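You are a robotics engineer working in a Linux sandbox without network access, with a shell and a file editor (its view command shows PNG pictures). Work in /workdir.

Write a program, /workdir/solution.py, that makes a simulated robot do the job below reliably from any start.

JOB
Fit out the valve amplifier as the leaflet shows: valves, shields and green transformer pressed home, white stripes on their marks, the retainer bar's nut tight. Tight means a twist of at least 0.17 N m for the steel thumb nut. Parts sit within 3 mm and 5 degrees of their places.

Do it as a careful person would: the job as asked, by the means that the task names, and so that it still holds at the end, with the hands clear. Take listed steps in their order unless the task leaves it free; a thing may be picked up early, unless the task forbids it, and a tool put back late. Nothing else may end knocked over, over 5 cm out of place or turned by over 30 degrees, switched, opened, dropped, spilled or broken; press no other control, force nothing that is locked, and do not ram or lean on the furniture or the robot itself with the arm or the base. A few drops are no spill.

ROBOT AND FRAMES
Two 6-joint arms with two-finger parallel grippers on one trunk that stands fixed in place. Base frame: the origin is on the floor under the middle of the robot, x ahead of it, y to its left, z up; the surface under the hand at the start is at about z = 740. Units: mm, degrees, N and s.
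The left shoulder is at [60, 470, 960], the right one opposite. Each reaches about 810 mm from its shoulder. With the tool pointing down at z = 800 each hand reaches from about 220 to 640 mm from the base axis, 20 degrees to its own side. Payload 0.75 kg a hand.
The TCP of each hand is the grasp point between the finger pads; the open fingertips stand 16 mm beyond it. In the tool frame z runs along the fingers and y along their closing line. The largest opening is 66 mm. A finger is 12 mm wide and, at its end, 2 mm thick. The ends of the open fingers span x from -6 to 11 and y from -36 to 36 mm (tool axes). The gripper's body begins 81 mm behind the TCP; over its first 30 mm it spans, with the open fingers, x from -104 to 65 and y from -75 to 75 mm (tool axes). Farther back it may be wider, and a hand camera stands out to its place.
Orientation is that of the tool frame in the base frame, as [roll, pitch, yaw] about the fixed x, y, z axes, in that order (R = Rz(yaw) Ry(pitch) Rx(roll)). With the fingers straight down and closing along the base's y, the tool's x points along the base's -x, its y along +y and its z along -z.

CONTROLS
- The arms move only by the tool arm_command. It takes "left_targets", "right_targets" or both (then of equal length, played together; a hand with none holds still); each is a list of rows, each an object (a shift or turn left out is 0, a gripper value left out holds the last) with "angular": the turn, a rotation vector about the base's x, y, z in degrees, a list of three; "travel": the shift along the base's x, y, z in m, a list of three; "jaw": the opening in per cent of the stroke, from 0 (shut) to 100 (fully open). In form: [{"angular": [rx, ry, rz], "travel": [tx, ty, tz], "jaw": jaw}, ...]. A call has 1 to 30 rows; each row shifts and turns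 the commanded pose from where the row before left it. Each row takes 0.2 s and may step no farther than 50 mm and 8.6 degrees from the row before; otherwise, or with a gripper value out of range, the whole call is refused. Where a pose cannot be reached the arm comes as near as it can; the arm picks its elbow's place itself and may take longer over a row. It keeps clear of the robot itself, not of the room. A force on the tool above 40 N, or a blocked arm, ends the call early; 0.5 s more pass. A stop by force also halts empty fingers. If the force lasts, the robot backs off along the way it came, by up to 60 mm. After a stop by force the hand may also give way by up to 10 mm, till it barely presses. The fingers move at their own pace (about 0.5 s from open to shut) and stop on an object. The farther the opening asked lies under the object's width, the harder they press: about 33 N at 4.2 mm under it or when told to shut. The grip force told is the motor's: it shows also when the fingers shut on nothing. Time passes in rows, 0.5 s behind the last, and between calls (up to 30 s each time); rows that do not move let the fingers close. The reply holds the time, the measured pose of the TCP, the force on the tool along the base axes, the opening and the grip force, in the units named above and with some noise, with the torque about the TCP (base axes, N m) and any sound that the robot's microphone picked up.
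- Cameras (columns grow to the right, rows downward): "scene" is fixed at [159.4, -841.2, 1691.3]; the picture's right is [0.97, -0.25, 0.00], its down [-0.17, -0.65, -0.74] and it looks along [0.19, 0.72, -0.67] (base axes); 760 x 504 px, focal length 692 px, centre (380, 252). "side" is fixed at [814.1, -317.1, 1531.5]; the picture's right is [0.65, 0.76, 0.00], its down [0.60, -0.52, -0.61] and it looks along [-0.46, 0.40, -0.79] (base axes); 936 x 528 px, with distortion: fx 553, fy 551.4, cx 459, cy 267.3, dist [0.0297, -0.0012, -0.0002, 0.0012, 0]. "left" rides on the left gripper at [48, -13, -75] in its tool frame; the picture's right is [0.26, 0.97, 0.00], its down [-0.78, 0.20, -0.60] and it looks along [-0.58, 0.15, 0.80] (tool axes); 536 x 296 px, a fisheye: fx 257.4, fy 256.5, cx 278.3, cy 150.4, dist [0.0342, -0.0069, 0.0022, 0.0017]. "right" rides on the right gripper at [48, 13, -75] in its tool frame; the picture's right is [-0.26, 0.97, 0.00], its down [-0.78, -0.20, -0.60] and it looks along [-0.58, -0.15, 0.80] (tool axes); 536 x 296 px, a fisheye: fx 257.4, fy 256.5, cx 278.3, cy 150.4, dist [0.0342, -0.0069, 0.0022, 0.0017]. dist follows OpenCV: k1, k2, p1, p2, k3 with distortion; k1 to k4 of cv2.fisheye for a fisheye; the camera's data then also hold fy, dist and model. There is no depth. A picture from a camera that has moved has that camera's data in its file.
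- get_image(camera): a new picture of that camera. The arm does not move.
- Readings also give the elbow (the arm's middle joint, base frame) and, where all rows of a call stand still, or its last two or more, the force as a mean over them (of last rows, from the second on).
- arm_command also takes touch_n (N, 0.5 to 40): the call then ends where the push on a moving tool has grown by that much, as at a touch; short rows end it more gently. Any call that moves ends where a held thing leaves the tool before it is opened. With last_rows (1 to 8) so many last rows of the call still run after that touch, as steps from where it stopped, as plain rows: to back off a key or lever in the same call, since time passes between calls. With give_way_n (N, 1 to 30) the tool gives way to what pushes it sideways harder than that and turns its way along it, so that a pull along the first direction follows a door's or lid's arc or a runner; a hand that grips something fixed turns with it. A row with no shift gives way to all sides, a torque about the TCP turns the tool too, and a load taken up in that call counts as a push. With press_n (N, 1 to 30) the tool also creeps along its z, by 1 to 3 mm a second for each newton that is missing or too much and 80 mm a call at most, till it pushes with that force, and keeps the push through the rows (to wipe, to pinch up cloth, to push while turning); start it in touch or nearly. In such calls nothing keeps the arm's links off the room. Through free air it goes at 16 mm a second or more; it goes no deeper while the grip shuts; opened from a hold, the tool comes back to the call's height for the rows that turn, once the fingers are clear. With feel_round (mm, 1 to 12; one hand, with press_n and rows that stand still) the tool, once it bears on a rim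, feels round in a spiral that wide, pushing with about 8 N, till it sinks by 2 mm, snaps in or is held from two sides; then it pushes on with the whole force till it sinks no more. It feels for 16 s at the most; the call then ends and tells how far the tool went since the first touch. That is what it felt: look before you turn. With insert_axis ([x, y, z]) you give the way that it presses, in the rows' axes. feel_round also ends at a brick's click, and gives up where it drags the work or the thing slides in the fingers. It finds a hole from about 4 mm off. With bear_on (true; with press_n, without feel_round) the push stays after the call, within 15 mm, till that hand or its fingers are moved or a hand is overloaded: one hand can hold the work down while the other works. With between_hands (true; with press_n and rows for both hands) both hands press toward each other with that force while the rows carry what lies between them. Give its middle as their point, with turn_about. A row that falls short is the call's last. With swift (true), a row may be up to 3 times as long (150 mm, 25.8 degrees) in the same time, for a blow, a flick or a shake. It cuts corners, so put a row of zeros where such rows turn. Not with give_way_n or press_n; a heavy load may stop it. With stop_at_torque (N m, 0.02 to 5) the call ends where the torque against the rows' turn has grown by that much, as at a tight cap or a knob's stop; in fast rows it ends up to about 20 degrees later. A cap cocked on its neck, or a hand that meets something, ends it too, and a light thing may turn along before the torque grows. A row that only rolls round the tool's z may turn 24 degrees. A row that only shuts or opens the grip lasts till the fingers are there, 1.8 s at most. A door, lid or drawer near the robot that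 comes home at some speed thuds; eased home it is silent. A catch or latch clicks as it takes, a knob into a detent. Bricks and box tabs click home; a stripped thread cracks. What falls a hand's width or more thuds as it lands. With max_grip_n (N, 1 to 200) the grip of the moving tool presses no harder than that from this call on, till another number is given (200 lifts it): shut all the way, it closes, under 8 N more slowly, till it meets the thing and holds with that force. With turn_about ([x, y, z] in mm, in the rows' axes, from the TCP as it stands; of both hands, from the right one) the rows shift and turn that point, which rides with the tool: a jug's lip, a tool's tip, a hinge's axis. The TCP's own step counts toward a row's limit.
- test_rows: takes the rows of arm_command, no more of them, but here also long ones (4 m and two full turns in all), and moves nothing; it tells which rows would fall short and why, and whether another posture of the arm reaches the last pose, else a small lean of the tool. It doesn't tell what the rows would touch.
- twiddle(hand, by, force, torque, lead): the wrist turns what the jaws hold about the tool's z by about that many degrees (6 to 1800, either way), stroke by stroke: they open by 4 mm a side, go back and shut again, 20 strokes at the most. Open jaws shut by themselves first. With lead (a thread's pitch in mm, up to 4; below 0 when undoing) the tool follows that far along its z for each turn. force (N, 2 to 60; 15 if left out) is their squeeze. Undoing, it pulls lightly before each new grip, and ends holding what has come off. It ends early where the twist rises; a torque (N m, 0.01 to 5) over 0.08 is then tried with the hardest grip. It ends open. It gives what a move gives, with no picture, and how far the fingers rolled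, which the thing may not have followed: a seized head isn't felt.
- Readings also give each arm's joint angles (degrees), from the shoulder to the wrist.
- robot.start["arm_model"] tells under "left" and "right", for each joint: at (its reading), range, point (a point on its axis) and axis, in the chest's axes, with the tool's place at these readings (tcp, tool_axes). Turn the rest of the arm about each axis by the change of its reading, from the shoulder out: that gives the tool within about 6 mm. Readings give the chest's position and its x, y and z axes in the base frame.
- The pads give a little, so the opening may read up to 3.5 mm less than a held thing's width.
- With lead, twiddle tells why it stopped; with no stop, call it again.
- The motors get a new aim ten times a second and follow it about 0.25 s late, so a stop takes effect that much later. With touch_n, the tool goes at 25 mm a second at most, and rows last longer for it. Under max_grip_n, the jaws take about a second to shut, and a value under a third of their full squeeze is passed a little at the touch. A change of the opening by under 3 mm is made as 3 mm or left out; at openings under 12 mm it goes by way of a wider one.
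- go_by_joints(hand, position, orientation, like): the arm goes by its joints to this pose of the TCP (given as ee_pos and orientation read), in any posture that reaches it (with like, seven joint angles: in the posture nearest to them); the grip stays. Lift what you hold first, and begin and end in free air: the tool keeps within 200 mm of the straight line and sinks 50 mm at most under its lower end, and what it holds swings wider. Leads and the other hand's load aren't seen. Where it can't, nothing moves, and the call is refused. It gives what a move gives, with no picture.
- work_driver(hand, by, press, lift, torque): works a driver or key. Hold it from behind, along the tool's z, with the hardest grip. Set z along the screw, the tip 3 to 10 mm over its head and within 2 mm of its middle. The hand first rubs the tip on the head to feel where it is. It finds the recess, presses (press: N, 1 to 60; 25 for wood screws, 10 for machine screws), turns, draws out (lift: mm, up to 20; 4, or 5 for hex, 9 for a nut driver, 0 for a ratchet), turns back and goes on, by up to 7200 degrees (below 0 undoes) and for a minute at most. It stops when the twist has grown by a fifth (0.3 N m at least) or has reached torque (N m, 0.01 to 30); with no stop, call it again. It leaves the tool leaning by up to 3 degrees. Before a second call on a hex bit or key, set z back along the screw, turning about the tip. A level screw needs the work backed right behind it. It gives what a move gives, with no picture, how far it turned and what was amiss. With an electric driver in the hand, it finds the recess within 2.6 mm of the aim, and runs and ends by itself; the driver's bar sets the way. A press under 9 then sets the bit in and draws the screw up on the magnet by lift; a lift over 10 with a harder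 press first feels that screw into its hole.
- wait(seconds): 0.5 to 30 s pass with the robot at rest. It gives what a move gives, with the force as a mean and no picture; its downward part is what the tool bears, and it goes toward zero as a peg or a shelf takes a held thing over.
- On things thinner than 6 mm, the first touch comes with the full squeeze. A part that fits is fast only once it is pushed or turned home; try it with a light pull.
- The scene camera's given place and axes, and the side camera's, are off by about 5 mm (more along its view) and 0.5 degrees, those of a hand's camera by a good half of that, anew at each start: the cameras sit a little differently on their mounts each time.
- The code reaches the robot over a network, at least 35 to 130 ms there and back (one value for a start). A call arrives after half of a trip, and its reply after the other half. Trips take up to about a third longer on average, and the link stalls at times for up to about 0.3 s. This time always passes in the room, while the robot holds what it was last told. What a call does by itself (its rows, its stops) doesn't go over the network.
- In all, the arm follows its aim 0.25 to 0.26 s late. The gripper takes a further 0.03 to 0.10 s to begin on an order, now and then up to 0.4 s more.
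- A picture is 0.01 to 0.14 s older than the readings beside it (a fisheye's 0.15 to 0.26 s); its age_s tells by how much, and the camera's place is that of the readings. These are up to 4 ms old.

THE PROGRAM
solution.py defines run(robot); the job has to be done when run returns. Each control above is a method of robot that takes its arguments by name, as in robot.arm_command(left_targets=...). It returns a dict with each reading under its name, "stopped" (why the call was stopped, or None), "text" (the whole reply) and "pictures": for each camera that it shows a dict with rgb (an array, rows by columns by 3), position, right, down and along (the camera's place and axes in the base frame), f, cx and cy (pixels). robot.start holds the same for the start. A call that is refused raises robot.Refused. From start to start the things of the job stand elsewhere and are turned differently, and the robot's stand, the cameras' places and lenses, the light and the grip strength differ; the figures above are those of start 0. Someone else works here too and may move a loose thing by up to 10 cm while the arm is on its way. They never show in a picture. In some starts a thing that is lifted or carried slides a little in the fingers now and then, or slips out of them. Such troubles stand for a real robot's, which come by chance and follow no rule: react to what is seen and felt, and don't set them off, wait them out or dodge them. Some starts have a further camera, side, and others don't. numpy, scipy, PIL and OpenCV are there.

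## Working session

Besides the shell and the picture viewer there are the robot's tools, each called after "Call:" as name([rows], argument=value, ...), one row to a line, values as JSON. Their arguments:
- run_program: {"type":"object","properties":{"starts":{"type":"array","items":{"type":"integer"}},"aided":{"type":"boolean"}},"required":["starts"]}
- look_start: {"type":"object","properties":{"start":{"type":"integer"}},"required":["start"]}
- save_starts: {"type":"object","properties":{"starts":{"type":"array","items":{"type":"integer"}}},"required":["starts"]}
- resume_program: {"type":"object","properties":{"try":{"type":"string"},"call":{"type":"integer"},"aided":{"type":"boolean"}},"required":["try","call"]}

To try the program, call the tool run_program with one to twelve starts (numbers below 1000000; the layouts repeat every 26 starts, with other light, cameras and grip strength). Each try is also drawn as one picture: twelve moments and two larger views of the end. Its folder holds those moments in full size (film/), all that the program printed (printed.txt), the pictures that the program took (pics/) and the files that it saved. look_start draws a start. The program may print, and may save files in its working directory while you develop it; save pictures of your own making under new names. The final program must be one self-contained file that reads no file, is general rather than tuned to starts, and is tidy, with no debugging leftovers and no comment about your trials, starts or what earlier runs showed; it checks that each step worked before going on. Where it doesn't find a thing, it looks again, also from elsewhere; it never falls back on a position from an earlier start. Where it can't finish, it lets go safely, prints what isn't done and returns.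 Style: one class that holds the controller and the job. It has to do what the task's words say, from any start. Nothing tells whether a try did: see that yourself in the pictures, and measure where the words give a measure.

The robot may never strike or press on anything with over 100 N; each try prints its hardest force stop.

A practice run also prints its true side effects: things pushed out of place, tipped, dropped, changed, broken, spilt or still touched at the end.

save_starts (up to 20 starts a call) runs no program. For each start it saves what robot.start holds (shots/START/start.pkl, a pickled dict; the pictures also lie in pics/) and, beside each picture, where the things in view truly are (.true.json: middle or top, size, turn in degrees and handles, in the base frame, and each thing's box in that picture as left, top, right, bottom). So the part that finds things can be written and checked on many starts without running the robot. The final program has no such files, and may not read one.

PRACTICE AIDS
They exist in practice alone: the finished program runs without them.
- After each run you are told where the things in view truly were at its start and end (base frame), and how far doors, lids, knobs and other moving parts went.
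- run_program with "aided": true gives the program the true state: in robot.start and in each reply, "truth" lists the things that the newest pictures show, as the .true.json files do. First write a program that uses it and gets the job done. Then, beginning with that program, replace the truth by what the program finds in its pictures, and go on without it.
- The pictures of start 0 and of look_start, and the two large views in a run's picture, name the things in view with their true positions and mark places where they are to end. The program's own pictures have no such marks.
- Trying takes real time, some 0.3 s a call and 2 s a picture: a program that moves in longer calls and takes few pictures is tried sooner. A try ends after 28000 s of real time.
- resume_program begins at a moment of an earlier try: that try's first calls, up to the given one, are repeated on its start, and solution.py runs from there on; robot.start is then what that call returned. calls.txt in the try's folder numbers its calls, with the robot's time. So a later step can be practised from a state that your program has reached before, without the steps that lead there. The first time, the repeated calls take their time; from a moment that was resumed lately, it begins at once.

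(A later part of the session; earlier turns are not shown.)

```bash
cd /workdir; wc -l src/*; cat /tmp/f1.txt /tmp/f2.txt | cut -c1-220 | tail -60
```

```text
   145 src/00_head.py
    10 src/05_init.py
   298 src/10_arm.py
   157 src/20_see.py
   207 src/30_amp.py
   236 src/35_parts.py
   106 src/40_survey.py
    90 src/50_plan.py
   210 src/60_grasp.py
   247 src/70_handle.py
   246 src/75_fit.py
    93 src/80_job.py
     2 src/99_run.py
  2047 total
0 52s yaw-93 WORST 4.4 >laR 10/25 | >laR 9/35 | laL 10/25 | smR 8/45 | laR 7/35 | grR 10/15 | smR 9/30 | smL 11/15 | shL 9/15 | shL 9/15 | shL 9/15 | baL 6/30 | nuL 4/25
1 146s yaw76 WORST -0.6 smL 9/40 | smL 10/15 | >sm_R_ -1/125 | >shR 12/15 | >sm_L_ 6/95 | sm_L 7/70 | >laR 11/15 | >grR 9/35 | grL 9/5 | laL 7/40 | laL 11/15 | shL 9/10 | shL 9/20 | shL 9/15 | baL 6/15 | nuL 7/0
2 38s yaw-89 WORST 5.9 laR 8/40 | grL 9/-5 | smL 9/20 | smL 10/10 | smL 10/15 | laL 9/35 | shL 8/30 | shL 9/15 | shL 9/15 | baL 6/15 | nuL 6/10
3 64s yaw-89 WORST -11.2 >grR 3/55 | laR 7/45 | grR 10/25 | >smR 10/40 | >smR 9/40 | smL 9/45 | smL 10/0 | smL -2/25 | laL 10/20 | shL 9/15 | shL 9/15 | shL 9/15 | baL 6/30 | >nuL -11/20 | nuL 5/25
4 179s yaw-89 WORST 2.9 smL 11/15 | >laR 10/35 | smR 3/50 | >laR 10/30 | >shR 11/15 | >sm_R_ 6/85 | sm_R 3/60 | grR 11/15 | >laR 10/20 | laL 9/20 | laR 10/20 | shR 9/15 | shL 9/15 | shL 9/15 | baR 6/30 | nuR 4/25
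5 40s yaw88 WORST 4.8 >grR 9/25 | grL 9/30 | smR 9/45 | smR 9/20 | smR 10/10 | laR 10/20 | laL 9/20 | shR 7/40 | shR 9/30 | shR 9/30 | baR 6/20 | nuR 5/25
6 160s yaw-85 WORST -20.6 >laL -3/40 | laL 5/35 | grL 10/35 | >sm_R 4/70 | smL 10/25 | >sm_R 3/60 | smL 10/15 | >sm_R_ -21/130 | >sm_R 6/65 | smL 10/15 | laL 10/20 | shL 9/15 | shL 9/15 | shL 9/15 | baL 6/30 | nuL 5/25
7 43s yaw170 WORST 6.4 >laR 10/30 | laL 9/-5 | smL 10/10 | smL 9/35 | smL 10/15 | grL 8/30 | laL 11/15 | >shR 9/45 | shL 9/15 | shL 9/5 | shL 9/15 | baL 6/15 | nuL 7/0
8 29s yaw73 WORST 5.0 smL 9/20 | grL 6/50 | smL 9/25 | laR 5/40 | smR 10/40 | laL 5/55 | shL 6/-20 | shL 6/-25 | shR 9/40 | baL 6/15 | nuL 7/5
9 43s yaw-93 WORST 4.5 laR 9/40 | smR 10/35 | grR 4/55 | smR 7/30 | smL 9/40 | >laR 10/25 | laL 10/15 | shL 9/15 | shL 9/15 | shL 9/15 | baL 6/20 | nuL 5/20
10 46s yaw-13 WORST -2.5 >laR -1/30 | laR -3/50 | laR 7/40 | grR 9/40 | smR 10/25 | smR 10/15 | smR 11/15 | shR 8/25 | shR 9/20 | shR 9/15 | >baR 3/0 | baL 3/40 | nuR 2/45
11 35s yaw-65 WORST 4.8 >laR 6/25 | laL 6/40 | grL 9/30 | smR 8/50 | smL 10/25 | smL 10/15 | laL 10/15 | shL 9/15 | shL 9/15 | shL 9/15 | baL 6/20 | nuL 5/25
12 43s yaw-90 WORST 4.8 laR 8/40 | grR 8/45 | smL 10/20 | smL 10/40 | smL 11/15 | >laR 5/55 | >shL 6/50 | laL 10/20 | shL 9/15 | shL 9/15 | shL 9/15 | baL 6/25 | nuL 5/20
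13 39s yaw-86 WORST 3.6 >laR 8/20 | laL 7/40 | laR 8/40 | smR 10/25 | grR 10/15 | smL 10/20 | smL 10/20 | shR 9/20 | shL 9/15 | shL 9/15 | baL 5/50 | >nuL 4/15 | nuR 4/35
14 64s yaw-82 WORST 2.7 laR 8/40 | >laR 4/60 | laL 7/40 | smR 10/20 | grR 10/15 | smL 10/15 | >sm_R 3/65 | smR 7/60 | shL 9/20 | shL 9/15 | shL 9/15 | >baR 3/10 | baL 3/35 | nuR 3/40
15 107s yaw-174 WORST -1.2 >laR 6/20 | laR 4/40 | >smR 8/15 | smL 8/45 | smL 5/60 | sm_R -1/75 | grR 9/40 | laR 11/20 | >shR 5/30 | shL 4/45 | shL 8/40 | shL 8/30 | baR 6/25 | nuR 4/30
16 50s yaw-176 WORST 3.3 >laR 4/45 | >laR 4/10 | laL 3/50 | >smR 10/30 | smL 9/35 | smL 10/25 | smL 8/-10 | laL 10/30 | grL 10/15 | shL 8/35 | shL 9/25 | shL 9/15 | baL 6/40 | nuL 4/35
17 58s yaw-174 WORST 6.2 laL 7/20 | >smR 11/35 | >sm_R 8/50 | smL 10/10 | smL 9/5 | smL 7/40 | grL 9/-5 | laR 10/40 | shL 9/15 | shL 9/5 | shL 9/15 | baL 6/15 | nuL 6/10
18 108s yaw-88 WORST 3.0 laL 7/35 | grL 11/15 | smL 10/15 | >smR 3/60 | smL 10/15 | >baL 7/0 | sm_L 4/-70 | laL 8/40 | shL 8/15 | shL 9/15 | >shR 6/50 | shL 9/15 | baL 6/5 | nuL 7/5
19 42s yaw-90 WORST 3.3 >shR 3/40 | laR 7/30 | smR 11/15 | smR 10/10 | smL 10/15 | grR 10/20 | laR 11/15 | shR 9/15 | shL 9/15 | shL 9/15 | baR 6/15 | nuR 6/15
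20 43s yaw-94 WORST 3.0 smR 9/40 | laR 8/40 | grR 10/15 | smL 11/15 | >smR 3/-15 | smL 11/15 | >laR 10/15 | laL 10/15 | shL 8/20 | shL 9/15 | shL 9/15 | baL 6/20 | nuL 5/20
21 40s yaw-90 WORST 4.2 smL 4/25 | grR 11/15 | laR 10/30 | smL 9/25 | smL 10/15 | >laR 9/50 | laL 10/15 | shL 9/15 | shL 9/15 | shL 9/15 | baL 6/20 | nuL 5/20
22 36s yaw-90 WORST 6.2 laR 7/45 | grR 6/50 | smL 7/10 | smL 9/35 | smL 10/5 | laL 9/35 | shL 9/15 | shL 9/15 | shL 9/15 | baL 6/15 | nuL 7/5
23 42s yaw-90 WORST 5.0 smR 10/20 | grR 11/15 | laR 9/35 | smR 8/50 | smL 9/15 | >laL 6/45 | laL 10/15 | shL 9/15 | shL 9/15 | shL 9/15 | baL 6/20 | nuL 5/20
24 49s yaw-97 WORST 3.0 >laR 5/30 | >laR 5/40 | laL 5/40 | laR 7/35 | smR 10/30 | smL 10/20 | grR 10/20 | >smR 11/15 | smL 10/15 | shR 8/30 | shL 9/25 | shL 9/15 | baR 5/50 | nuR 3/45
25 45s yaw-95 WORST 3.9 >laR 7/30 | >laR 6/-55 | laL 6/40 | smR 10/15 | laR 10/35 | grR 10/15 | smR 9/30 | smL 10/20 | shR 9/15 | shL 9/15 | shL 9/15 | baR 6/35 | nuR 4/35
```

```bash
cd /workdir; cat src/00_head.py src/05_init.py src/10_arm.py
```

```text
"""Fits out the valve amplifier with two soft arms and their hand cameras.

Lengths are in mm, angles in degrees.  The arms are calibrated on the amplifier
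itself, and all places are kept in that calibrated frame.
"""
import re
from types import SimpleNamespace as Record

import cv2
import numpy as np
from scipy import ndimage
from scipy.spatial.transform import Rotation

SIDES = ("left", "right")
UP = np.array([0.0, 0.0, 1.0])
TABLE = 740.0

# The arms: link lengths, joint ranges, friction band (half, degrees), stiffness (N m a degree),
# sag (degrees for each m of the hand's lever) and the middle of the pads in the tool frame.
UPPER_ARM, FOREARM, HAND, ELBOW_BEND = 305.94, 300.0, 200.0, 11.31
JOINT_LOW = np.array([-165.0, -95.0, 20.0, -160.0, 7.0, -163.0])
JOINT_HIGH = np.array([165.0, 69.3, 168.0, 160.0, 118.0, 163.0])
FRICTION = np.array([0.14, 1.07, 0.41, 0.17, 0.18, 0.17])
STIFFNESS = np.array([2.5, 2.6, 6.0, 0.6, 0.8, 0.5])
RUN_UP = np.array([0.6, 0.0, 0.0, 1.2, 1.2, 0.0])
FELT, SHOULDER_ZERO = np.array([False, True, True, False, False, False]), 0.3
SAG = np.array([0.0, 2.06, 0.57, 3.0, 2.6, 0.0])
PAD = np.array([3.0, 0.0, 6.0])
STROKE = 66.0
# The front and the top of the beam that carries the arms.
BEAM_FRONT, BEAM_TOP = 184.0, 840.0

# Outline of a fingertip as its camera sees it, in tool axes, y from the pad.
FINGER_OUTLINE = np.array([[13.7, 14.45, -12.0], [7.7, 3.45, 16.0], [7.7, 0.0, 16.0], [-1.5, 0.0, 16.0], [-14.6, 3.6, -20.0]])
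# Cross sections of a finger: z, x from and to, y from and to.
FINGER_SECTIONS = np.array([[16, -2, 10, 0, 2], [0, -8, 12, 1, 8], [-20, -17, 17, 3, 18], [-45, -27, 29, 5, 25], [-66, -20, 20, 6, 25]], float)
# The rest of the hand as boxes: x, y and z from and to.
HAND_BOXES = [(-20, 20, -76, 76, -95, -68), (-38, 20, -27, 27, -130, -95), (-112, -55, -30, 30, -130, -90), (-55, -38, -20, 20, -130, -105),
              (20, 62, -24, 24, -92, -70), (-30, 30, -30, 30, -215, -130)]

# The amplifier in its own frame: x along the rows of sockets, the marks point to -y.
DECK, DECK_HALF, RIM = 790.0, np.array([111.7, 74.5]), 802.0
SOCKETS = {"green": [(80.0, -41.0)], "large": [(74.0, 41.0), (0.0, 41.0)], "small": [(26.0, -41.0), (-26.0, -41.0), (-78.0, -41.0)]}
RINGS = {"green": (9.8, 17.5), "large": (9.8, 17.5), "small": (6.3, 11.7)}
POST, POST_SHOULDER, POST_TOP = (37.0, 41.0), 884.0, 905.0
PITCH, NUT_RUN, TIGHT = 1.0, 6.0, 0.28
MAINS, MAINS_HALF, MAINS_TOP = (-77.0, 41.0), (31.0, 28.0), 850.0

# The parts: radius, height, where the pads may take them (along the heading, above the foot),
# how far along the fingers, and the height of the foot at home.
SHAPES = {
    "small": Record(radius=10.4, height=56.0, grips=[(0, 27), (0, 35), (0, 43)], depth=6.0, home=795.5),
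    "large": Record(radius=16.5, height=95.0, grips=[(0, 44), (0, 59), (0, 74)], depth=6.0, home=791.5),
    "green": Record(radius=16.5, height=61.0, grips=[(0, 30), (0, 42), (0, 54)], depth=6.0, home=791.5),
    "shield": Record(radius=14.0, height=66.0, grips=[(0, 32), (0, 45), (0, 58)], depth=6.0, home=790.0),
    "bar": Record(radius=17.0, height=8.0, grips=[(-36, 5), (-45, 5), (36, 5)], depth=12.0, home=POST_SHOULDER),
    "nut": Record(radius=12.0, height=14.0, grips=[(0, 11.0)], depth=12.0, home=POST_SHOULDER + 8.0),
}
NAMES = {"small": "small valve", "large": "large valve", "green": "green transformer", "shield": "shield", "bar": "retainer bar", "nut": "thumb nut"}
COUNTS = {"green": 1, "large": 2, "small": 3, "shield": 3, "bar": 1, "nut": 1}
STAGES = {"green": 0, "large": 0, "small": 0, "shield": 1, "bar": 2, "nut": 3}
BAR_HALF, BAY_HALF = 56.0, 215.0
FIELD_LOW, FIELD_STEP, FIELD_SIZE = np.array([200.0, -640.0, TABLE]), 6.0, (100, 210, 28)
LEANS, TURN_STEP, OPENING = np.arange(-145.0, 146.0, 5.0), 7.5, 11.0
TURNED = ("green", "large", "nut")


class Trouble(Exception):
    """A step did not work out; the message says which."""


def spin(axis, angle):
    """Rotation matrix about the x (0), y (1) or z (2) axis; angle may be an array."""
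    angle = np.radians(angle)
    i, j = (axis + 1) % 3, (axis + 2) % 3
    matrix = np.zeros(np.shape(angle) + (3, 3))
    matrix[..., axis, axis] = 1.0
    matrix[..., i, i] = matrix[..., j, j] = np.cos(angle)
    matrix[..., j, i] = np.sin(angle)
    matrix[..., i, j] = -np.sin(angle)
    return matrix


def twist(vector):
    return cv2.Rodrigues(np.radians(np.asarray(vector, float)))[0]


def untwist(matrix):
    return Rotation.from_matrix(matrix).as_rotvec(degrees=True)


def attitude(heading, lean):
    """Tool axes with the fingers level with each other, pointing `lean` away from straight down."""
    return spin(2, heading) @ spin(1, -np.asarray(lean, float)) @ np.diag([-1.0, 1.0, -1.0])


def wrap(angle):
    return (angle + 180.0) % 360.0 - 180.0


def unit(vectors):
    return vectors / (np.linalg.norm(vectors, axis=-1, keepdims=True) + 1e-12)


def bearing(vector):
    return np.degrees(np.arctan2(vector[..., 1], vector[..., 0]))


def compass(angle):
    angle = np.radians(angle)
    return np.stack([np.cos(angle), np.sin(angle), np.zeros_like(angle)], -1)


def rings(*circles, at=0.0):
    """Points on level circles, each given by its radius and height."""
    return np.vstack([radius * compass(np.arange(0.0, 360.0, 7.5)) + (at, 0.0, z) for radius, z in circles])


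def slab(half_x, half_y, *heights):
    return np.array([(x, y, z) for x in (-half_x, half_x) for y in (-half_y, half_y) for z in heights])


# How the things look, as convex pieces: points, the layer that is higher inside, edge points, slack in mm.
LOOKS = {
    "small": [(rings((10.1, 43.5), (7.5, 49.5), (1.5, 53.0)), "-light", 20, 0.1), (rings((6.5, 17.0), (6.5, 43.0)), "-light", 24, 1.0)],
    "large": [(rings((16.5, 11.0), (16.5, 31.0)), "-light", 24, 0.1), (rings((9.5, 31.0), (9.5, 79.0)), "-light", 16, 2.0),
              (rings(*((15.5 * np.cos(a), 79.0 + 15.5 * np.sin(a)) for a in np.linspace(0.0, 1.5, 9))), "-light", 24, 0.1)],
    "green": [(rings((16.5, 11.0), (16.5, 61.0)), "green", 48, 0.1)],
    "shield": [(rings((13.8, 0.0), (13.8, 64.5), (12.3, 66.0)), "any", 32, 0.2), (rings((12.3, 66.0)), "any", 16, 0.2), (rings((5.65, 66.0)), "-light", 24, 0.0)],
    "nut": [(rings((12.0, 4.0), (12.0, 14.0)), "any", 20, 0.3), (rings((11.7, 14.0)), "any", 16, 0.3), (rings((3.0, 14.0)), "-light", 16, 0.1)],
    "bar": [(slab(BAR_HALF, 17.0, 0.0, 8.0), "warm", 48, 0.1), (rings((13.0, 8.0), at=-37.0), "any", 12, 0.1),
            (rings((13.0, 8.0), at=37.0), "any", 12, 0.1), (rings((3.3, 8.0)), "-light", 8, 0.1)],
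    "rack": [(slab(105.0, 55.0, 0.0, 22.0), "warm", 64, 0.5)],
}
# The stripes on the keyed parts: radii, heights, degrees to clear ground beside them, and how squarely they must be seen.
STRIPES = {"large": [(16.7, np.linspace(14.0, 28.0, 6), 13, 0.4), (16.0, np.linspace(48.0, 72.0, 6), 11, 0.9)],
           "green": [(16.7, np.linspace(20.0, 56.0, 6), 13, 0.4), (np.linspace(9.0, 14.0, 6), 61.0, 22, 0.35)]}
# What gives a thing away: the height of a spot on its axis, a layer, its least value there, and the step of the search.
TELLTALES = {"small": (33.0, "-light", 0.17, 2.5), "large": (22.0, "-light", 0.25, 3.0), "green": (40.0, "green", 0.25, 4.0),
             "shield": (66.0, "-light", 0.3, 2.5), "nut": (14.0, "-light", 0.2, 1.5), "bar": (8.0, "warm", 0.4, 4.0), "rack": (22.0, "warm", 0.55, 8.0)}


class Fitter:
    """The controller and the job."""

    def __init__(self, robot):
        self.robot = robot
        self.arms = {side: self.make_arm(side) for side in SIDES}
        self.body, self.outlines = self.body_cloud(), {}
        self.amp, self.sightings = None, []
        self.middle, self.front, self.back = 0.0, 240.0, 700.0
        self.parts, self.fixtures, self.field = [], [], np.full(FIELD_SIZE, 99.0, np.float32)
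        self.lost, self.rounds, self.pops, self.failures = [], 0, [], {}
        self.take_readings(robot.start)

    # ---------------------------------------------------------------- kinematics

    def make_arm(self, side):
        sign = -1.0 if side == "left" else 1.0
        return Record(side=side, sign=sign, shoulder=np.array([60.0, -470.0 * sign, 960.0]), error=np.zeros(15), mount=None, tips=[],
                      joints=None, aim=None, slid=np.zeros(6), gap=STROKE, holds=None, view=None, amp=None, grey=np.full(3, 140.0, np.float32))

    @staticmethod
    def forward(arm, joints):
        """Tool place and axes, and a point and the axis of each joint."""
        axes, place, points, directions = np.eye(3), arm.shoulder, [], []
        links = ((0, 0, 0), (60.0, 0, 300.0), (0, 0, FOREARM), (0, 0, 0), (0, 0, 0), (0, 0, HAND))
        for angle, axis, link in zip(joints, (2, 1, 1, 2, 1, 2), links):
            sign = arm.sign if axis == 2 else 1.0
            points.append(place)
            directions.append(sign * axes[:, axis])
            axes = axes @ spin(axis, sign * angle)
            place = place + axes @ link
        return place, axes, np.array(points), np.array(directions)

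    @staticmethod
    def inverse(arm, place, axes, near=None):
        """Joint angles for one tool pose or many, with the wrist turned as `near` has it, and the stretch."""
        wrist = place - axes[..., 2] * HAND - arm.shoulder
        stretch = np.linalg.norm(wrist, axis=-1)
        span = np.minimum(stretch, UPPER_ARM + FOREARM - 0.01)
        lift = np.degrees(np.arccos((UPPER_ARM ** 2 + span ** 2 - FOREARM ** 2) / (2 * UPPER_ARM * span)))
        bend = np.degrees(np.arccos((span ** 2 - UPPER_ARM ** 2 - FOREARM ** 2) / (2 * UPPER_ARM * FOREARM)))
        shoulder = np.degrees(np.arccos(wrist[..., 2] / stretch)) - lift - ELBOW_BEND
        elbow = bend + ELBOW_BEND
        rest = np.swapaxes(spin(2, bearing(wrist)) @ spin(1, shoulder + elbow), -1, -2) @ axes
        roll = arm.sign * bearing(rest[..., 2])
        pitch = np.degrees(np.arccos(np.clip(rest[..., 2, 2], -1, 1)))
        turn = arm.sign * np.degrees(np.arctan2(rest[..., 2, 1], -rest[..., 2, 0]))
        flip = np.abs(wrap(roll - (0.0 if near is None else near[3]))) > (135.0 if near is None else 90.0)
        joints = [arm.sign * bearing(wrist), shoulder, elbow, wrap(roll + 180 * flip), np.where(flip, -pitch, pitch), wrap(turn + 180 * flip)]
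        return np.stack(joints, -1), stretch

    def levers(self, arm, joints):
        """How far the weight of the hand bears on the shoulder, elbow and wrist, in m beyond the usual."""
        place, _, points, directions = self.forward(arm, joints)
        lever = -np.cross(directions, place - points)[:, 2] / 1000.0
        return lever[[1, 2, 4]] - (0.55, 0.35, 0.08)

    def offsets(self, arm, joints):
        """What the joints truly stand at, less what they read."""
        offsets = arm.error[:6].copy()
        offsets[[1, 2, 4]] += arm.error[6:9] * self.levers(arm, joints)
        return offsets

    def tool_pose(self, arm, joints=None):
        joints = arm.joints if joints is None else joints
        return self.forward(arm, joints + self.offsets(arm, joints))[:2]

    def joints_for(self, arm, place, axes, near=None):
        joints = self.inverse(arm, place, axes, near)[0]
        return joints - self.offsets(arm, joints - arm.error[:6])

    # ---------------------------------------------------------------- motion

    def take_readings(self, reply):
        for arm in self.arms.values():
            read = np.delete(np.array(reply[arm.side + "_joint angles"], float), 2)
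            axes = Rotation.from_euler("xyz", reply[arm.side + "_orientation"], degrees=True).as_matrix()
            fine = self.inverse(arm, np.array(reply[arm.side + "_ee_pos"], float), axes, read)[0]
            arm.joints = fine if np.abs(fine - read).max() < 2.0 else read
            arm.gap = reply[arm.side + "_gripper_width"]
            arm.aim = arm.joints if arm.aim is None else arm.aim
        self.reply = reply

    def commanded(self, arm, aim):
        """The pose to ask for, so that the joints aim at these angles in spite of their sag."""
        place, axes, points, directions = self.forward(arm, aim)
        sag = -SAG * np.cross(directions, place - 80.0 * axes[:, 2] - points)[:, 2] / 1000.0
        sag[1] -= 1.78 * np.cross(directions[1], points[2] - points[1])[2] / 1000.0
        return self.forward(arm, aim - sag)[:2]

    def send(self, arm, aims, jaw=None, rest=0, **options):
        """Carries the motors' aim through these joint angles; tells why the arm stopped early, if so."""
        rows, aim = [], arm.aim
        before = self.commanded(arm, aim)
        for aim in aims:
            after = self.commanded(arm, aim)
            shift, turn = after[0] - before[0], untwist(after[1] @ before[1].T)
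            parts = int(max(np.linalg.norm(shift) / 49.0, np.linalg.norm(turn) / 8.5)) + 1
            rows += [{"travel": (shift / parts / 1000.0).tolist(), "angular": (turn / parts).tolist()} for _ in range(parts)]
            before, arm.slid = after, np.zeros(6)
        rows += [{"travel": [0.0, 0.0, 0.0]} for _ in range(rest)]
        if jaw is not None:
            rows[0]["jaw"] = float(np.clip(100.0 * jaw / STROKE, 0.0, 100.0))
        for first in range(0, len(rows), 30):
            self.take_readings(self.robot.arm_command(**{arm.side + "_targets": rows[first:first + 30]}, **options))
            self.listen(arm)
            short = max(map(float, re.findall(r"short by ([\d.]+) mm", self.reply["text"])), default=0.0)
            if self.reply["stopped"] or short > 4.0:
                arm.aim = arm.joints
                return self.reply["stopped"] or "out of reach"
        arm.aim = aim
        return None

    def listen(self, arm):
        """Keeps account by ear: a pop casts doubt on the fitted parts near the hand; a snap takes that back, or else tells that the held part is home."""
        for sound in re.findall("snap|pop", " ".join(re.findall("heard.*", self.reply["text"]))):
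            if sound == "pop":
                place, axes = self.tool_pose(arm)
                hand = place + np.vstack([self.finger_cloud(arm.gap), self.body, *([arm.holds.cloud] if arm.holds else [])]) @ axes.T
                fitted = [part for part in self.parts if (part.home or part.others is not None) and STAGES[part.kind] < 2 and not self.cover_of(part)]
                near = self.by_distance(hand, fitted, 14.0)
                self.pops.append([(part, part.home, part.others) for part in near[:1]])
                self.suspect(near)
            elif self.pops:
                for part, home, others in self.pops.pop():
                    part.home, part.others = home, others
            elif arm.holds and arm.holds.seat:
                arm.holds.home, arm.holds.others = arm.holds.seat, None

    def by_distance(self, points, parts, most):
        """The parts that come this close to some points, the nearest first."""
        gaps = [self.distance(points, [part.solid]).min() for part in parts]
        return [parts[index] for index in np.argsort(gaps) if gaps[index] < most]

    @staticmethod
    def suspect(parts):
        """Has the first of these parts pressed again; the others follow if it turns out to be still in."""
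        if parts:
            parts[0].home, parts[0].others = None, parts[1:]

    def cover_of(self, part):
        """The shield that is fast over a small valve, if any."""
        shields = (other for other in self.parts if other.kind == "shield" and (other.home or other.others is not None))
        return next((shield for shield in shields if part.kind == "small" and shield.seat == part.seat), None)

    def follow(self, arm, path, **options):
        """Moves through these joint angles in free air, leading each joint by its friction."""
        self.feel_trail(arm)
        start = last = arm.joints
        lead = np.where((arm.slid != 0) & ~FELT, arm.slid, np.clip(arm.aim - start, -FRICTION, FRICTION))
        arm.aim, aims = np.where(FELT, arm.aim, start + lead), []
        for joints in path:
            moves = np.abs(joints - last) > (0.02, 0.06, 0.06, 0.06, 0.06, 0.1)
            lead = np.where(moves, np.sign(joints - last) * FRICTION, lead)
            last = np.where(moves, joints, last)
            aims.append(last + lead)
        stopped = self.send(arm, aims, **options)
        if stopped:
            raise Trouble(f"the {arm.side} arm was stopped: {stopped}")
        arm.slid = lead * ((np.abs(arm.joints - start) > 0.3) & (np.sign(arm.joints - start) == np.sign(lead)))

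    def straight(self, arm, place, axes, step=20.0, start=None):
        """Joint angles along a straight line of the tool."""
        joints = arm.joints if start is None else start
        here, now = self.tool_pose(arm, joints)
        turn = untwist(axes @ now.T)
        count = int(max(np.linalg.norm(place - here) / step, np.linalg.norm(turn) / 6.0)) + 1
        path = []
        for share in np.arange(1, count + 1) / count:
            joints = self.joints_for(arm, here + share * (place - here), twist(share * turn) @ now, joints)
            path.append(joints)
        return path

    def swing(self, arm, goal, start=None):
        """Joint angles from here to a goal, all joints together, easing in and out."""
        start = arm.joints if start is None else start
        way = np.linalg.norm(self.forward(arm, goal)[0] - self.forward(arm, start)[0])
        count = int(max(way / 35.0, np.max(np.abs(goal - start) / (5, 5, 7, 10, 7, 9)))) + 2
        shares = np.arange(1, count + 1) / count
        return [start + (goal - start) * share for share in shares - 0.06 * np.sin(2 * np.pi * shares)]

    def move(self, arm, place, axes, step=20.0, **options):
        self.follow(arm, self.straight(arm, place, axes, step), **options)

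    def spot(self, arm, point=PAD):
        """Where a point of the tool frame is now."""
        place, axes = self.tool_pose(arm)
        return place + axes @ point

    def slopes(self, arm, spot):
        """How far a spot that rides with the hand goes for a degree of each joint."""
        _, _, points, directions = self.forward(arm, arm.joints + self.offsets(arm, arm.joints))
        return np.radians(np.cross(directions, spot - points).T)

    def fine_change(self, arm, spot, shift):
        """Joint changes that shift a spot a little, with the sticky elbow held still."""
        slopes = self.slopes(arm, spot) * (1, 1, 0, 1, 1, 0)
        return np.linalg.solve(slopes.T @ slopes + np.diag([0.05, 0.05, 1, 0.2, 0.05, 1]), slopes.T @ shift)

    def settle(self, arm, point, goal, within=1.2, height=1.8):
        """Brings a point of the tool frame to rest near a goal in free air."""
        for attempt in range(5):
            place, axes = self.tool_pose(arm)
            miss = goal - place - axes @ point
            if np.hypot(*miss[:2]) < within + 0.2 * attempt and abs(miss[2]) < height + 0.2 * attempt:
                return
            if np.linalg.norm(miss) > 5.0:
                self.move(arm, place + miss, axes, 8.0, rest=2)
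            else:
                self.follow(arm, [arm.joints + self.fine_change(arm, goal, miss * (0.8, 0.8, abs(miss[2]) > 0.7 * height))], rest=1)

    def aim_over(self, arm, point, goal):
        """Brings a point to where the shoulder alone leads it down to a goal; as the joints stick, each try takes a run-up."""
        aim = np.where(RUN_UP > 0, arm.joints + FRICTION, arm.aim)
        for attempt in range(9):
            here = self.spot(arm, point)
            slopes = self.slopes(arm, here)
            level = np.eye(3) - np.outer(slopes[:, 1], UP) / slopes[2, 1]
            miss, slopes = level @ (goal - here), level @ slopes * (RUN_UP > 0)
            if np.linalg.norm(miss) < 0.6 + 0.07 * attempt:
                return
            change = np.linalg.solve(slopes.T @ slopes + np.diag([0.5, 1, 1, 0.2, 0.1, 1]), slopes.T @ miss)
            aim = aim + change * (0.5 if attempt else 0.8)
            self.send(arm, [aim - RUN_UP * share for share in (1.0, 0.5, 0.0)], rest=1)

    def set_jaw(self, arm, gap, rest=3):
        self.send(arm, [], jaw=gap, rest=rest)

    # ---------------------------------------------------------------- touch

    def strain(self, arm, spot, force):
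        """How far the joints give when the arm pushes down on a spot with this force."""
        return np.degrees(self.slopes(arm, spot)).T @ (-UP * force) / 1000.0 / STIFFNESS

    def bearing_on(self, arm, spot, joints, force):
        """The aim at which the arm, held at these angles, pushes down on a spot with this force."""
        return joints + self.strain(arm, spot, force) + FRICTION * (0, 1, 0, 0, 0, 0)

    def relax(self, arm, push=0.0):
        """Takes the strain off the arm, but for this share of the shoulder's friction, downward."""
        self.feel_trail(arm)
        aim = arm.joints + push * FRICTION * np.eye(6)[1]
        if np.abs(aim - arm.aim).max() > 0.1:
            self.send(arm, [aim], rest=1)

    def lower(self, arm, point, goal, axes):
        """Lets a point of the hand down to just over a goal in stages; tells whether nothing held it up."""
        while self.spot(arm, point)[2] > goal[2] + 5.0:
            stage = np.append(goal[:2], max(self.spot(arm, point)[2] - 15.0, goal[2] + 2.5))
            self.move(arm, stage - axes @ point, axes, 6.0, rest=2)
            if self.spot(arm, point)[2] > stage[2] + 5.0 and self.touch_down(arm, point, stage + 3.0 * UP) > 2.0:
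                self.relax(arm)
                return False
        return True

    def feel_trail(self, arm):
        """Blends what their torques tell of the shoulder's and the elbow's aim into what is believed of it."""
        place, axes, points, directions = self.forward(arm, arm.joints)
        force = np.array(self.reply.get(arm.side + "_mean force") or self.reply[arm.side + "_force"], float)
        torques = self.reply[arm.side + "_torque"] + np.cross(place - HAND * axes[:, 2] - points, force) / 1000.0
        news = arm.joints - np.sum(torques * directions, axis=1) / STIFFNESS - arm.aim
        bend = news[2] - 0.7 * np.clip(news[2], -0.4, 0.4)
        lift = news[1] + SHOULDER_ZERO + 0.5 * bend
        arm.aim = arm.aim + (0.0, 0.45 * np.clip(lift, -0.5, 0.5) + lift - np.clip(lift, -0.9, 0.9) - 0.5 * bend, bend, 0.0, 0.0, 0.0)

    def touch_down(self, arm, point, goal, steer=True):
        """Lets a point of the hand sink toward a goal with a light push at most; gives the height that is left."""
        step, sinking = 5.0, 2.0
        for _ in range(12):
            here = self.spot(arm, point)
            if here[2] < goal[2] + 0.5:
                break
            self.feel_trail(arm)
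            change = np.eye(6)[1] * (step - sinking * steer) / -self.slopes(arm, here)[2, 1]
            change += steer * self.fine_change(arm, here, np.append(np.clip(goal - here, -1.5, 1.5)[:2], -sinking))
            self.send(arm, [np.where(np.abs(change) > 0.02, arm.joints + change + np.sign(change) * FRICTION, arm.aim)], rest=2)
            sunk = here[2] - self.spot(arm, point)[2]
            if sunk < 0.8 and step > 5.0:
                break
            step, sinking = (5.0, min(0.7 * sunk, 4.0)) if sunk > 0.8 else (9.0, 0.5)
        return self.spot(arm, point)[2] - goal[2]

    def seek(self, arm, point, goal, widest):
        """Slides a lightly pressed point round a goal in a widening spiral; tells whether it dropped."""
        here = self.spot(arm, point)
        base, bias = arm.joints + self.fine_change(arm, here, (goal - here) * (1, 1, 0) - 2.0 * UP), np.zeros(3)
        for first in range(1, int(10 * widest) - 8, 4):
            steps = np.arange(first, first + 4.0)
            spots = (0.8 + 0.1 * steps)[:, None] * compass(30.0 * steps)
            changes = [self.fine_change(arm, here, spot + bias) for spot in spots]
            self.send(arm, [self.bearing_on(arm, here, base + change + 0.8 * np.sign(change) * FRICTION * (1, 0, 0, 1, 1, 0), 2.0) for change in changes])
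            if self.spot(arm, point)[2] < here[2] - 2.0:
                return True
            bias = np.clip(bias + 0.4 * (goal + spots[-1] - self.spot(arm, point)) * (1, 1, 0), -3.0, 3.0)
        return False

    def land(self, arm, point, mouth, depth, widest=3.5):
        """Sets a point of the held part down at a mouth and feels for it; gives how far the point has sunk in."""
        self.aim_over(arm, point, mouth)
        self.touch_down(arm, point, mouth - 3.5 * UP, False)
        if self.spot(arm, point)[2] < mouth[2] - 3.0 or self.seek(arm, point, mouth, widest):
            self.touch_down(arm, point, np.append(self.spot(arm, point)[:2], mouth[2] - depth))
        return mouth[2] - self.spot(arm, point)[2]

    def press(self, arm, home):
        """Pushes the held part straight down ever harder, till it is heard to be home or no more is allowed."""
        base, part = arm.joints, arm.holds
        for force in (6.0, 10.0, 13.0, 16.0, 19.0, 22.0, 25.0, 28.0):
            miss = self.spot(arm, part.inside[0]) - home
            if part.home or miss[2] < -7.0 or np.hypot(*miss[:2]) > 7.0 or self.send(arm, [self.bearing_on(arm, home, base, force)], rest=2):
                break
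```

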